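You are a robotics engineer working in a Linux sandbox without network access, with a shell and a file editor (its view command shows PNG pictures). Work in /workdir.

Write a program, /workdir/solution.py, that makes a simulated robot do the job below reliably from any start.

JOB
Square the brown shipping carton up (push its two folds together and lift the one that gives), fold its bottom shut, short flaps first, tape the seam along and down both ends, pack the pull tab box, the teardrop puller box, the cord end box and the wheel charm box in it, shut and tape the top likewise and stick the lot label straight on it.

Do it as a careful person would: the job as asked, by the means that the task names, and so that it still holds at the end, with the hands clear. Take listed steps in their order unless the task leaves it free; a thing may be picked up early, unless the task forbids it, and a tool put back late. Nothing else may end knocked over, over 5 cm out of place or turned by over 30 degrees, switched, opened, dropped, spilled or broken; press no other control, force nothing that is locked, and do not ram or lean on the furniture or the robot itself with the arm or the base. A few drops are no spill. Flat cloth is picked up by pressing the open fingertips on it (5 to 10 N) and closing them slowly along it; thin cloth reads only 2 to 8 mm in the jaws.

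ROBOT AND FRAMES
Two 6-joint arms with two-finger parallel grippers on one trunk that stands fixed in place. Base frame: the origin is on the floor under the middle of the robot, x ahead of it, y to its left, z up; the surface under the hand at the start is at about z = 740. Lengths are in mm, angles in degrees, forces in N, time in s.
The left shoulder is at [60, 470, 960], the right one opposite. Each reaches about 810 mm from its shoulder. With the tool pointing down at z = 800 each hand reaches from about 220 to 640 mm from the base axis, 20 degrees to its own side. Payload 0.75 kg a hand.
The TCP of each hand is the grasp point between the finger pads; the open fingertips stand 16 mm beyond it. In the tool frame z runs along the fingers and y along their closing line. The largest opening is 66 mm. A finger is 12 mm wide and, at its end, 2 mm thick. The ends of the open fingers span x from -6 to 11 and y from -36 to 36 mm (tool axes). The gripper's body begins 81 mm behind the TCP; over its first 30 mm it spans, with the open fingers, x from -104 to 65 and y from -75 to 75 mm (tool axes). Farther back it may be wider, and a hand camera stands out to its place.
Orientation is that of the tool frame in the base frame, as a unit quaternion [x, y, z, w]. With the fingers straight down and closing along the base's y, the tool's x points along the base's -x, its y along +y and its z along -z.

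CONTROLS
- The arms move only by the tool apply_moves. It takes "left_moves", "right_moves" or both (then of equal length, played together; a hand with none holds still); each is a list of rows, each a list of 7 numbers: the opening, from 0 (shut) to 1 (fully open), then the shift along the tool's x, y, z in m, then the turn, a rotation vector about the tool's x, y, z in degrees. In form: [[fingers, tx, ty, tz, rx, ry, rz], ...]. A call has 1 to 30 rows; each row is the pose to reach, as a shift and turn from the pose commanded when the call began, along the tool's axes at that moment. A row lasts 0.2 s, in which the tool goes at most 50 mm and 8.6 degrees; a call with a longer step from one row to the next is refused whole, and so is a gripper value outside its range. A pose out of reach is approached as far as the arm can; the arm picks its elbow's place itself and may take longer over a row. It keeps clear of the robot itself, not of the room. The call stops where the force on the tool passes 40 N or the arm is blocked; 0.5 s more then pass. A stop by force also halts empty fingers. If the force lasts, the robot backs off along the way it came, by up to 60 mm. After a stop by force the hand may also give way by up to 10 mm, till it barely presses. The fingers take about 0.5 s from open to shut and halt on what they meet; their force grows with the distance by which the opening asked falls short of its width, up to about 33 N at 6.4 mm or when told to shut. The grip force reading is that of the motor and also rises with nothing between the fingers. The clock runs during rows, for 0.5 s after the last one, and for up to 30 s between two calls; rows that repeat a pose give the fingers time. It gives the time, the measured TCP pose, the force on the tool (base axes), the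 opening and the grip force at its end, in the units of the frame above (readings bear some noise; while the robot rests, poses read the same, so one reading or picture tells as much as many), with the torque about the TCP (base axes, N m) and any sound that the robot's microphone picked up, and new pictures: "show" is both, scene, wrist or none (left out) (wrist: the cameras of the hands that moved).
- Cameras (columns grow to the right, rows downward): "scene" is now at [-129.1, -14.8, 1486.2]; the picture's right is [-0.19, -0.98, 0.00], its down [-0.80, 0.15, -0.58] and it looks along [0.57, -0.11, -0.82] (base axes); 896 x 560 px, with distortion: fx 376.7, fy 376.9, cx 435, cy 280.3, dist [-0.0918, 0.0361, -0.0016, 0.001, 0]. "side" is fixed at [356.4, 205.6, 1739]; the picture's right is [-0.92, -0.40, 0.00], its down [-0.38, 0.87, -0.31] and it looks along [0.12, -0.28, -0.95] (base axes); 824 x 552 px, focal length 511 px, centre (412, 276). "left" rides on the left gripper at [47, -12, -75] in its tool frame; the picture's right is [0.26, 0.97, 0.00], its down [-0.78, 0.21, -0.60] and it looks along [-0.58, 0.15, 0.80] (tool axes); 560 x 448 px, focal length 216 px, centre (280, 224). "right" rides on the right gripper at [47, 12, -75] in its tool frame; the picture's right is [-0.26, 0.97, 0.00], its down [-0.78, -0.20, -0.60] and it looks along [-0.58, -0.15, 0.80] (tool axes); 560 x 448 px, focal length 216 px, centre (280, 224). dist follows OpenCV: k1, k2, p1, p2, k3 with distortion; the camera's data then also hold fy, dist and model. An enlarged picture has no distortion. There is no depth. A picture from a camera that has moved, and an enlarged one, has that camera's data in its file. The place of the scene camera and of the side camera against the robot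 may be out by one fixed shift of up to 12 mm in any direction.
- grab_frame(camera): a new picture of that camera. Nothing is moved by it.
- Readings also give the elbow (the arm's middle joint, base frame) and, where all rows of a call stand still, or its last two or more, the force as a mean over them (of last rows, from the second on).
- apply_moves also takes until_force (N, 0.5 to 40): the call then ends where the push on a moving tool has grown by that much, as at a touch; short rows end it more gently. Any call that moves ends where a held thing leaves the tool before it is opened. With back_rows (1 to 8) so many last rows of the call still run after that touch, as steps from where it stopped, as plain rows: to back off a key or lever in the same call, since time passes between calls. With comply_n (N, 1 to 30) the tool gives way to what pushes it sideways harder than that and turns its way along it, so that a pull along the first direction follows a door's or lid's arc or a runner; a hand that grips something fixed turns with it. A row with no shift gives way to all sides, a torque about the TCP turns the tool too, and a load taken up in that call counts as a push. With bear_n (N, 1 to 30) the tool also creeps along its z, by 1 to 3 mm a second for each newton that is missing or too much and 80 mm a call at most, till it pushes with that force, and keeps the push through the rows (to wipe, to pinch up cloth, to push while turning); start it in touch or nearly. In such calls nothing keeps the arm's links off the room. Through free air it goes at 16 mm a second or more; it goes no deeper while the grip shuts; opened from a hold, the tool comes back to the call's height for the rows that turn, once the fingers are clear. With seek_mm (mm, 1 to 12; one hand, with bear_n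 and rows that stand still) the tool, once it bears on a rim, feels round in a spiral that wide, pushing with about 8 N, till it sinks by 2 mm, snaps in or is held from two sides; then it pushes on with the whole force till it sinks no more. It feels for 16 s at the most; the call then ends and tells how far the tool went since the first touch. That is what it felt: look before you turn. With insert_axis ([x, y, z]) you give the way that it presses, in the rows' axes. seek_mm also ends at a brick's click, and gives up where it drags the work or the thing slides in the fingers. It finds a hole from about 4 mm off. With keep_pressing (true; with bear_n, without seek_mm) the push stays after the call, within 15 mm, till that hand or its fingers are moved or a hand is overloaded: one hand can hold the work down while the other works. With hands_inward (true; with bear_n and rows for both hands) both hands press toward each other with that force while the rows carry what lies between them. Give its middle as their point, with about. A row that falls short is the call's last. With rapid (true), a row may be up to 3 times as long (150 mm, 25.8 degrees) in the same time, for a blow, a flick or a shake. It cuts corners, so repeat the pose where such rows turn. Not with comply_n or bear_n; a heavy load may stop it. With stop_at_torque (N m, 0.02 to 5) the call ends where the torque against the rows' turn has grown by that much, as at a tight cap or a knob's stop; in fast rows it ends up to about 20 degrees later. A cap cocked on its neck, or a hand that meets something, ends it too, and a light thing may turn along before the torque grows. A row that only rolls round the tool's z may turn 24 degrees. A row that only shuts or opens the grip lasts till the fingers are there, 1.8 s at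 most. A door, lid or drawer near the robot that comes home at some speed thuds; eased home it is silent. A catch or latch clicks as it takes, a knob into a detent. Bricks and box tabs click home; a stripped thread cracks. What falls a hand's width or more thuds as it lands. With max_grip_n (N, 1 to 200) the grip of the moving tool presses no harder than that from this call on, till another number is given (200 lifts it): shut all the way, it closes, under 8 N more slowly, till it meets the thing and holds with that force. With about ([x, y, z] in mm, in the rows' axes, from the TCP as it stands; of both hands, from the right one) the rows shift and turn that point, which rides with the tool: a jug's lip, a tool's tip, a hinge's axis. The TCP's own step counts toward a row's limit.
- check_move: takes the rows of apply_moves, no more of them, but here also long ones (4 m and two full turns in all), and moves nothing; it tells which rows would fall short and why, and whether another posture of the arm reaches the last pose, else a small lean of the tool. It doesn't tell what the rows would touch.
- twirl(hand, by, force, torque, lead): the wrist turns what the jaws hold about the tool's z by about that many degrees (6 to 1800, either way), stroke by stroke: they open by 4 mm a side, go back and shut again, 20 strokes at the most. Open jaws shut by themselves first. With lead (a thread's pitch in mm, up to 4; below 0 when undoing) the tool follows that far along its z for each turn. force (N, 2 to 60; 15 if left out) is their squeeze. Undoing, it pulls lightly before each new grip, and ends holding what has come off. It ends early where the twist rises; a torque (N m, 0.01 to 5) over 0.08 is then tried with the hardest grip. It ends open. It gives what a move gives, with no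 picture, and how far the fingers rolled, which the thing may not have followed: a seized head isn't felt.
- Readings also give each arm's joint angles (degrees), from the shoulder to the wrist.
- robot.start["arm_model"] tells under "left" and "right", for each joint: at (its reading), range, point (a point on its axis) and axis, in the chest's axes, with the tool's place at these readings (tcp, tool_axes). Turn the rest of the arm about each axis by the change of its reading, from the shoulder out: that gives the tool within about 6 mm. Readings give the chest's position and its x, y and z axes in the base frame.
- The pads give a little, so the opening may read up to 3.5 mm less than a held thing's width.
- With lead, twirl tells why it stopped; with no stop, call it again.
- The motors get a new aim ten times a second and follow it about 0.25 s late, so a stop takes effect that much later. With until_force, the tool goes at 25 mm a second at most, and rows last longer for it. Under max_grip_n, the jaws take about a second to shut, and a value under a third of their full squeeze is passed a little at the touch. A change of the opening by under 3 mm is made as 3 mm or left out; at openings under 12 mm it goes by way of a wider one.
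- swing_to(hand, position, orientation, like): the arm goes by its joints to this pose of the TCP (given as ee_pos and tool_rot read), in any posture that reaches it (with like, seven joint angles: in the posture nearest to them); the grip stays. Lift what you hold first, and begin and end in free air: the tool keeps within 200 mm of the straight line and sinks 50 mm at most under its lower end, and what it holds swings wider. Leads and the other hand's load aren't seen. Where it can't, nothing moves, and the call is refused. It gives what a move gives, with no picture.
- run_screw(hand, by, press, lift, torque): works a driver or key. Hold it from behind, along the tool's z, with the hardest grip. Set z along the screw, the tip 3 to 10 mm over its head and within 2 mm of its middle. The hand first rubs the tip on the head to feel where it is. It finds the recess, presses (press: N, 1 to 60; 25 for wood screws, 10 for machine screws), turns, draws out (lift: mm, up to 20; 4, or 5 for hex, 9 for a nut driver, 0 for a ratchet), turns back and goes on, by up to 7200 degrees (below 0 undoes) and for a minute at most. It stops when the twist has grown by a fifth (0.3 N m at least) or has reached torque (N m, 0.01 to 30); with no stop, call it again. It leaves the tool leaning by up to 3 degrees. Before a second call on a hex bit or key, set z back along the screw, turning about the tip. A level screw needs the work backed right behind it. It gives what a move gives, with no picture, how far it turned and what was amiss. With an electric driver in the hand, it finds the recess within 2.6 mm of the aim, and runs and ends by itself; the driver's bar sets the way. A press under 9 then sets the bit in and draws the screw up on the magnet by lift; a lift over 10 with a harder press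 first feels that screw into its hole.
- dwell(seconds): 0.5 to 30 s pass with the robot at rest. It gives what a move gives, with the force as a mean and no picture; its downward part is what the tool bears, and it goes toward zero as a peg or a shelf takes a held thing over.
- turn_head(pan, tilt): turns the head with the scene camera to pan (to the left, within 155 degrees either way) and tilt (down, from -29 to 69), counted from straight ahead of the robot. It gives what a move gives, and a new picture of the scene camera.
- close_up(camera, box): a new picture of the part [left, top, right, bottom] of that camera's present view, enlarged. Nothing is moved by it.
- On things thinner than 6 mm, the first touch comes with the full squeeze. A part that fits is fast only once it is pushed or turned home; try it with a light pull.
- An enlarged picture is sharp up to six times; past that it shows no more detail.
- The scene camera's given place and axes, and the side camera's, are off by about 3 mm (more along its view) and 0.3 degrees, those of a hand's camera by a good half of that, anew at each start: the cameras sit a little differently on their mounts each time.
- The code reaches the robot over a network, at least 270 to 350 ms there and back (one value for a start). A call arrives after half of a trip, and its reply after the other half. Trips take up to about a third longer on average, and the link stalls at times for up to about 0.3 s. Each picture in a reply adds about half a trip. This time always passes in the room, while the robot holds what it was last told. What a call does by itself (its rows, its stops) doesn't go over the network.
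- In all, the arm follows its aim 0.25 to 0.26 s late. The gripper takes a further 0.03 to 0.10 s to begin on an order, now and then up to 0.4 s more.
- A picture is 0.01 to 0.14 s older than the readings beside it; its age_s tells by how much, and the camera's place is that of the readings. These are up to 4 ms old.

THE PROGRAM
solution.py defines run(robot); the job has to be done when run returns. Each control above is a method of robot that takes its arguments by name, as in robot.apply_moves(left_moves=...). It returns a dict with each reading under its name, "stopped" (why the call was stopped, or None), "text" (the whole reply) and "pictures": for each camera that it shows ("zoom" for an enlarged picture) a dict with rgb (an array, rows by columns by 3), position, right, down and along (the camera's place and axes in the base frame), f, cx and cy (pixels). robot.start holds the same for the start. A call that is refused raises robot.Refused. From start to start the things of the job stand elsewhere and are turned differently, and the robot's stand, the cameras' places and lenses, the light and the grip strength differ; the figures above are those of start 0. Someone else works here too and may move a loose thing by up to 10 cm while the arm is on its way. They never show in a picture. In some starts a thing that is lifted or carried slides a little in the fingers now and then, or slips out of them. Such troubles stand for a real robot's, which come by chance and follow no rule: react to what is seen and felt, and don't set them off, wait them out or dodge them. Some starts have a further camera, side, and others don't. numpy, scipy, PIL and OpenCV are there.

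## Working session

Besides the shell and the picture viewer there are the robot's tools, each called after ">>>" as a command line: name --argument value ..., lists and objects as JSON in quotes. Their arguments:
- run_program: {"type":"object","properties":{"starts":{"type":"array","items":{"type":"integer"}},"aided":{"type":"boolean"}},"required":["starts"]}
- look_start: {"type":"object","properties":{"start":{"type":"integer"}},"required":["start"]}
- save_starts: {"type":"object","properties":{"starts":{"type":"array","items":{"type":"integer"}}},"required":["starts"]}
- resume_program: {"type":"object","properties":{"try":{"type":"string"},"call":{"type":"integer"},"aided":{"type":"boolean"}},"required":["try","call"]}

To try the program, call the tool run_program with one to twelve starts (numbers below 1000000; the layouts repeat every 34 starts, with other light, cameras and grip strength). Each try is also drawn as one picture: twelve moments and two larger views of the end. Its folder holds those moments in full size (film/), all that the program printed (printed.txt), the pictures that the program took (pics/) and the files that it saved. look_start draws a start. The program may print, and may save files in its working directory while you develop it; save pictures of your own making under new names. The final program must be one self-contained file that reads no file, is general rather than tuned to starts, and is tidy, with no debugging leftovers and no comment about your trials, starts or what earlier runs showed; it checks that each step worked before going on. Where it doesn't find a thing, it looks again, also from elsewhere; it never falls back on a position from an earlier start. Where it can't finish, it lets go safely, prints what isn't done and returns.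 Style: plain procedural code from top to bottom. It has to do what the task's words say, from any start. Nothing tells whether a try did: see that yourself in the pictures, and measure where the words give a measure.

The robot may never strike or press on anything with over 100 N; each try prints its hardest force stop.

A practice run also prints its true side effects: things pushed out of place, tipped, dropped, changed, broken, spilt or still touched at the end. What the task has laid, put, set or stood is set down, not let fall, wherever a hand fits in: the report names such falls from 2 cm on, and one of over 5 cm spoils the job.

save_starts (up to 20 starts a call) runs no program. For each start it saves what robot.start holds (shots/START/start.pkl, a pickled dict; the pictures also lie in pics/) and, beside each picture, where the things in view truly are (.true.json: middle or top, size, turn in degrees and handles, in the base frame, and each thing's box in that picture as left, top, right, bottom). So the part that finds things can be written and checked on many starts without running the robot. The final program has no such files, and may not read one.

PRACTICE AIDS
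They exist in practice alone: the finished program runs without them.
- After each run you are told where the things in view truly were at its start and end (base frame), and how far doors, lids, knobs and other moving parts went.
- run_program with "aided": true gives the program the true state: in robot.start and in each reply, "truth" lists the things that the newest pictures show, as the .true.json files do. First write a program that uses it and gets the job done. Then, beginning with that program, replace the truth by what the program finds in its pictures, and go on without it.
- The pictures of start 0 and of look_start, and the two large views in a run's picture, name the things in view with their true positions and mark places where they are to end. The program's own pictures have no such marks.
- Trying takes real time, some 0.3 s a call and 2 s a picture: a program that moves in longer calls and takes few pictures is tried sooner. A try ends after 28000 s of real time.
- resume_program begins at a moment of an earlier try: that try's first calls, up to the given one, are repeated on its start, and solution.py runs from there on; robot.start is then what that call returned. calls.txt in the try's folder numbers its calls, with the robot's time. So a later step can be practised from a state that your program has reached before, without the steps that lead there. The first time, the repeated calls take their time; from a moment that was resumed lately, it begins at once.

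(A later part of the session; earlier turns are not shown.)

```bash
cd /workdir; ls; wc -l dev/*.py | tail -40
```

```text
__pycache__
b.sh
dev
dev_bak_1400
k.sh
l.sh
o.sh
pics
r.sh
runs
shots
solution.py
start0
v
   271 dev/find.py
    18 dev/fitk.py
    31 dev/fric.py
    14 dev/kin.py
    20 dev/lay.py
   137 dev/lib0.py
    14 dev/m1.py
    53 dev/m2.py
    10 dev/mont.py
    12 dev/off.py
    17 dev/offl.py
    30 dev/ol.py
   466 dev/prep.py
    18 dev/rect.py
    28 dev/srch.py
    27 dev/srch2.py
    42 dev/srch3.py
   575 dev/steps.py
    11 dev/sweep.py
    48 dev/t1.py
    14 dev/t10.py
    32 dev/t11.py
    13 dev/t12.py
    10 dev/t13.py
    11 dev/t14.py
    10 dev/t15.py
    18 dev/t16.py
     9 dev/t17.py
    14 dev/t2.py
    23 dev/t3.py
    11 dev/t4.py
    14 dev/t5.py
    21 dev/t6.py
    23 dev/t7.py
    14 dev/t8.py
    12 dev/t9.py
     7 dev/tp.py
   173 dev/vision.py
   119 dev/vision0.py
  3999 total
```

```bash
cd /workdir; cat dev/core.py
```

```text
import re
from functools import partial

import numpy as np
import cv2
from scipy.spatial.transform import Rotation

HANDS = ('left', 'right')
JOINTS = [0, 1, 3, 4, 5, 6]
TABLE = 740.0
FULL_STRETCH = 592

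# Joint servos: stiffness (N m / rad), droop under the arm's weight (deg / N m), friction band (deg).
STIFFNESS = np.array([65, 265, 230, 10, 37, 10.0])
DROOP = np.array([0, .11, .11, .35, .15, 0])
FRICTION = np.array([.13, .25, .48, .2, .25, .24])
FRICTION_PER_LOAD = np.array([0, .055, 0, .1, .1, 0])

bot = None
arm = {}
latest = {}


class Trouble(Exception):
    """A step did not go as planned."""


# ---------------------------------------------------------------- geometry

def vec(*a):
    return np.array(a if len(a) > 1 else a[0], float)


def unit(v):
    return vec(v) / np.linalg.norm(v)


def rot(v):
    return Rotation.from_rotvec(np.radians(vec(v))).as_matrix()


def rotvec(R):
    return np.degrees(Rotation.from_matrix(R).as_rotvec())


def rx(a):
    return rot([a, 0, 0])


def ry(a):
    return rot([0, a, 0])


def rz(a):
    return vec([cosd(a), -sind(a), 0], [sind(a), cosd(a), 0], [0, 0, 1])


def axes(z, y):
    """Tool orientation with the fingers along z and the closing line nearest to y."""
    z = unit(z)
    y = unit(vec(y) - z * (vec(y) @ z))
    return np.column_stack([np.cross(y, z), y, z])


def between(start, goal, f):
    return vec(start) + (vec(goal) - start) * f


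def sind(a):
    return np.sin(np.radians(a))


def cosd(a):
    return np.cos(np.radians(a))


DOWN = axes([0, 0, -1], [0, 1, 0])
UP = vec(0, 0, 1)


# ---------------------------------------------------------------- arms

def forward(h, q):
    """Tool place, tool axes, and the joints' points and axes at these true joint angles."""
    a = arm[h]
    R, t, points, lines = np.eye(3), a['chest'].copy(), [], []
    for c, u, K, angle in zip(a['points'], a['axes'], a['cross'], np.radians(q - a['zero'])):
        points.append(R @ c + t)
        lines.append(R @ u)
        Q = np.eye(3) + np.sin(angle) * K + (1 - np.cos(angle)) * K @ K
        t = t + R @ (c - Q @ c)
        R = R @ Q
    return R @ a['tcp'] + t, R @ a['tool'], vec(points), vec(lines)


def joint_step(state, p, R):
    """Joint change (deg) that takes the arm from this state toward a pose, and how far off it is."""
    p0, R0, points, lines = state
    miss = np.r_[p - p0, np.radians(rotvec(R @ R0.T)) * 200]
    J = np.vstack([np.cross(lines, p0 - points).T, lines.T * 200])
    return np.degrees(J.T @ np.linalg.solve(J @ J.T + 30 * np.eye(6), miss)), np.linalg.norm(miss)


def inverse(h, p, R, q):
    for _ in range(25):
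        step, miss = joint_step(forward(h, q), p, R)
        if miss < .1:
            break
        q = np.clip(q + step * min(1, 15 / np.abs(step).max()), *arm[h]['range'])
    return q, miss


def posture(h, p, R):
    """Joint angles for a tool pose, with the wrist bent the usual way."""
    wrist = p - 200 * R[:, 2] - arm[h]['shoulder']
    waist = np.degrees(np.arctan2(wrist[1], wrist[0])) * arm[h]['axes'][0][2]
    found = [inverse(h, p, R, vec(waist, 15, 90, forearm, 60, roll)) for forearm in (0, -100, 100) for roll in (0, -120, 120)]
    return min(found, key=lambda f: max(f[1], .5) + 5 * (f[0][4] < 0))[0]


def weight_torque(p, R, points, lines):
    torque = np.cross(lines, p - 120 * R[:, 2] - points)[:, 2] * .012
    torque[:3] += np.cross(lines, (points[2] + points[4]) / 2 - points)[:3, 2] * .01
    torque[1] += np.cross(lines[1], points[2] - points[1])[2] * .008
    return torque


def command_for(h, p, R, push):
    """The pose to command so that the soft arm gets to (p, R) and pushes there with that force."""
    a = arm[h]
    q, _ = inverse(h, p, R, a['q'])
    a['side'] = np.clip(a['side'] + (q - a['q']) / .08, -1, 1)
    a['trim'] *= np.exp(-np.abs(q - a['q']).max() / 40)
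    a['q'] = q
    p0, R0, points, lines = forward(h, q)
    weight = weight_torque(p0, R0, points, lines)
    torque = np.cross(lines, p0 + R0 @ a['contact'] - points) @ push / 1000
    torque += np.cross(lines, p0 + R0 @ a['load_at'] - points)[:, 2] * a['load'] / 1000
    lead = DROOP * weight + a['side'] * (FRICTION + FRICTION_PER_LOAD * np.abs(weight))
    p1, R1, _, _ = forward(h, q - a['offset'] + lead + a['trim'] + np.degrees(torque / STIFFNESS))
    p, R = p + p1 - p0 - a['shift'], R1 @ R0.T @ R
    stretch = p - 200 * R[:, 2] - a['shoulder']
    return p - stretch * max(0, 1 - FULL_STRETCH / np.linalg.norm(stretch)), R


def take_readings(reply):
    """Notes a reply; the hands' poses are corrected by the joints' offsets and the arm's shift."""
    latest.clear()
    latest.update(reply)
    for h in HANDS:
        a = arm[h]
        a['read'] = vec(reply[h + '_ee_pos']), Rotation.from_quat(reply[h + '_tool_rot']).as_matrix()
        q = vec(reply[h + '_joint angles'])[JOINTS]
        (p0, R0, _, _), (p1, R1, _, _) = forward(h, q), forward(h, q + a['offset'])
        a.update(at=a['read'][0] + p1 - p0 + a['shift'], facing=R1 @ R0.T @ a['read'][1], angles=q + a['offset'],
                 force=vec(reply[h + '_wrist_force']), width=reply[h + '_gripper_width'])
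    return reply


def adopt(h):
    """Plan on from where the hand is read to be."""
    a = arm[h]
    a.update(p=a['at'].copy(), R=a['facing'].copy(), q=a['angles'].copy(), push=np.zeros(3),
             side=np.zeros(6), trim=np.zeros(6))


def restart(h):
    """Commands the pose where the hand is, so that the commanded pose is known again."""
    a = arm[h]
    adopt(h)
    p, R = command_for(h, a['p'], a['R'], a['push'])
    try:
        take_readings(bot.swing_to(hand=h, position=p.tolist(), orientation=Rotation.from_matrix(R).as_quat().tolist(),
                                   like=list(map(float, latest[h + '_joint angles']))))
        a['sent'] = a['read'] if latest['stopped'] else (p, R)
    except bot.Refused:
        a['sent'] = a['read']


def start_arms(robot):
    global bot
    bot = robot
    for h in HANDS:
        m = robot.start['arm_model'][h]
        pick = lambda key: vec([m[key][j] for j in JOINTS])
        lines = vec([unit(u) for u in pick('axis')])
        arm[h] = dict(chest=vec(robot.start['chest position']), points=pick('point'), axes=lines, zero=pick('at'),
                      cross=[np.cross(np.eye(3), u) for u in lines], range=pick('range').T, tcp=vec(m['tcp']),
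                      tool=vec(m['tool_axes']).T, contact=vec(2.5, 0, 16), load=0.0, load_at=np.zeros(3),
                      offset=np.zeros(6), shift=np.zeros(3), holds=None, g=min(1.0, robot.start[h + '_gripper_width'] / 66))
        arm[h]['shoulder'] = arm[h]['chest'] + arm[h]['points'][1]
    take_readings(robot.start)


def to(p=None, R=None, g=None, push=None):
    """A way point: place of the hand's contact point, orientation, opening and push. None keeps each as it is."""
    return p, R, g, push


def via(h, p, R, g=None):
    """Way points for a straight line on which the wrist's joints turn evenly."""
    a = arm[h]
    start, turn = aim(h), posture(h, vec(p) - R @ a['contact'], R) - a['q']
    parts, ways = int(max(np.abs(turn).max() / 15, np.linalg.norm(p - start) / 45)) + 1, []
    for f in np.arange(1, parts) / parts:
        q = a['q'] + turn * f
        for _ in range(5):
            place, facing, points, lines = forward(h, q)
            place = place + facing @ a['contact']
            q[:3] += np.degrees(np.linalg.solve(np.cross(lines[:3], place - points[:3]).T, between(start, p, f) - place)).clip(-15, 15)
            q[2] = max(q[2], 45)
        ways.append(to(place, facing, g))
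    return ways + [to(p, R, g)]


def aim(h):
    """Where the hand's contact point is meant to be."""
    return arm[h]['p'] + arm[h]['R'] @ arm[h]['contact']


def point(h):
    """Where the hand's contact point is read to be."""
    return arm[h]['at'] + arm[h]['facing'] @ arm[h]['contact']


def rows_needed(h, start, end):
    """The rows that a step takes. A stretched arm goes slowly, or its joints' friction would read as a collision."""
    was, now = (np.linalg.norm(pose[0] - 200 * pose[1][:, 2] - arm[h]['shoulder']) for pose in (start, end))
    return max(np.linalg.norm(end[0] - start[0]) / 48, np.linalg.norm(rotvec(start[1].T @ end[1])) / 8.4,
               abs(was - now) / np.interp(max(was, now), [525, 550, 563, 580], [50, 12, 3.5, 2]))


def send(rows, again=3, **options):
    """Plays rows of commanded poses, {hand: [(p, R, g)]}. It goes on after a stop that only a flap or a stretched arm causes."""
    fine = {h: [] for h in rows}
    before = {h: arm[h]['sent'] for h in rows}
    for i in range(len(next(iter(rows.values())))):
        parts = int(max(rows_needed(h, before[h], rows[h][i]) for h in rows)) + 1
        for h in rows:
            (p0, R0), (p, R, g) = before[h], rows[h][i]
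            fine[h] += [(p0 + (p - p0) * k / parts, R0 @ rot(rotvec(R0.T @ R) * k / parts), g) for k in range(1, parts + 1)]
            before[h] = p, R
    count = len(next(iter(fine.values())))
    for i in range(0, count, 30):
        moves = {}
        for h in fine:
            p0, R0 = arm[h]['sent']
            moves[h + '_moves'] = [list(map(float, np.r_[g, R0.T @ (p - p0) / 1000, rotvec(R0.T @ R)]))
                                   for p, R, g in fine[h][i:i + 30]]
            arm[h]['sent'] = fine[h][min(i + 30, count) - 1][:2]
        why = take_readings(bot.apply_moves(**moves, **options))['stopped']
        if not why and 'out of reach' not in latest['text']:
            continue
        plans = {h: dict(arm[h]) for h in HANDS}
        for h in HANDS:
            restart(h)
        stop = re.search(r'row (\d+) \((\w+) hand', why or '')
        require(stop, why or 'a pose was out of reach')
        a = arm[stop.group(2)]
        if 'left the tool' in why and a['holds']:
            lost = a['holds']
            a.update(holds=None, load=0.0)
            raise Trouble(f'the {lost} slipped out of the hand')
        require(again and ('left the tool' in why or re.search('limit at 4[01] N', why) and a['angles'][2] < 62), why)
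        done = i + int(stop.group(1)) - 1
        rest = {h: fine[h][done:] if h in fine else [plans[h]['sent'] + (plans[h]['g'],)] * (count - done) for h in HANDS}
        for h in HANDS:
            arm[h].update({key: plans[h][key] for key in ('p', 'R', 'q', 'push', 'side', 'trim')})
        return send(rest, again - 1, **options)


def move(left=None, right=None, step=35, turn=7, **options):
    """Takes the hands through their way points, leg by leg together; step and turn are per row."""
    ways = {h: w if isinstance(w, list) else [w] for h, w in zip(HANDS, (left, right)) if w is not None}
    rows = {h: [] for h in ways}
    for i in range(max(map(len, ways.values()))):
        legs, count = {}, 1
        for h in ways:
            a = arm[h]
            p, R, g, push = ways[h][i] if i < len(ways[h]) else to()
            shift = np.zeros(3) if p is None else vec(p) - aim(h)
            spin = np.zeros(3) if R is None else rotvec(a['R'].T @ R)
            more = np.zeros(3) if push is None else vec(push) - a['push']
            a['g'] = a['g'] if g is None else g
            legs[h] = aim(h), shift, a['R'], spin, a['push'], more
            count = max(count, np.linalg.norm(shift) / step, np.linalg.norm(spin) / turn, np.linalg.norm(more) / 4)
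        count = int(np.ceil(count - 1e-6))
        for h, (p, shift, R, spin, push, more) in legs.items():
            a = arm[h]
            for f in np.arange(1, count + 1) / count:
                a['R'] = R @ rot(spin * f)
                a['p'] = p + shift * f - a['R'] @ a['contact']
                a['push'] = push + more * f
                rows[h].append(command_for(h, a['p'], a['R'], a['push']) + (a['g'],))
    return send(rows, **options)


def go(h, ways, **options):
    return move(**{h: ways}, **options)


def settle(*hands, within=1.0, tries=3):
    """Trims the commands of free hands until the readings agree with the plan."""
    for _ in range(tries):
        off = [h for h in hands if np.linalg.norm(point(h) - aim(h)) > within]
        if not off:
            break
        for h in off:
            a = arm[h]
            p, R, points, lines = forward(h, a['angles'])
            miss, _ = joint_step((a['at'], a['facing'], points, lines), a['p'], a['R'])
            way = np.where(np.abs(miss) > .05, np.sign(miss), a['side'])
            a['trim'] += np.clip(miss * np.where(way * a['side'] > .5, 1, .4), -3, 3)
            a['side'] = way
        move(**{h: [to(), to()] for h in off})


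def give(h, direction):
    """Millimetres that the hand's contact point yields per newton along a direction."""
    p, R, points, lines = forward(h, arm[h]['q'])
    lever = np.cross(lines, p + R @ arm[h]['contact'] - points) @ direction
    return np.sum(lever ** 2 / STIFFNESS) / 1000


def feel(ways, reach=40, hold=3, firm=4.5):
    """Steps the hands on, {hand: direction}, until each meets something; it then rests there with a light push."""
    todo, gone, free = list(ways), dict.fromkeys(ways, 0), {}
    while todo and min(gone[h] for h in todo) < reach:
        steps = {h: np.clip(6 * give(h, ways[h]), 3, 8) for h in todo}
        move(**{h: to(aim(h) + steps[h] * ways[h]) for h in todo}, step=8)
        for h in list(todo):
            gone[h] += steps[h]
            force = -arm[h]['force'] @ ways[h]
            free[h] = min(free.get(h, 7), force) if h in free else np.clip(force, 2, 7)
            short = lag(h) @ ways[h]
            if force > max(free[h], 2) + firm and short > 0:
                todo.remove(h)
                arm[h]['p'] = arm[h]['p'] - short * ways[h]
                arm[h]['q'] = inverse(h, arm[h]['p'], arm[h]['R'], arm[h]['q'])[0]
                arm[h]['push'] = hold * ways[h]
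    move(**{h: to() for h in ways})
    return not todo


def require(condition, otherwise):
    if not condition:
        raise Trouble(otherwise)


def lag(h):
    """How far the hand's contact point is held back from its aim."""
    return aim(h) - point(h)


def bear(h):
    """Moves a pushing hand's aim to where the surface is felt, so that the whole push arrives. Gives that shift."""
    way, start = unit(arm[h]['push']), aim(h)
    for _ in range(3):
        short = lag(h) @ way
        if abs(short) < 2.5:
            break
        go(h, [to(aim(h) - way * np.clip(short, -12, 12)), to()], step=6)
    return aim(h) - start


def heard(sound):
    return re.search(rf'heard:.*\b{sound}\b', latest['text']) is not None
```

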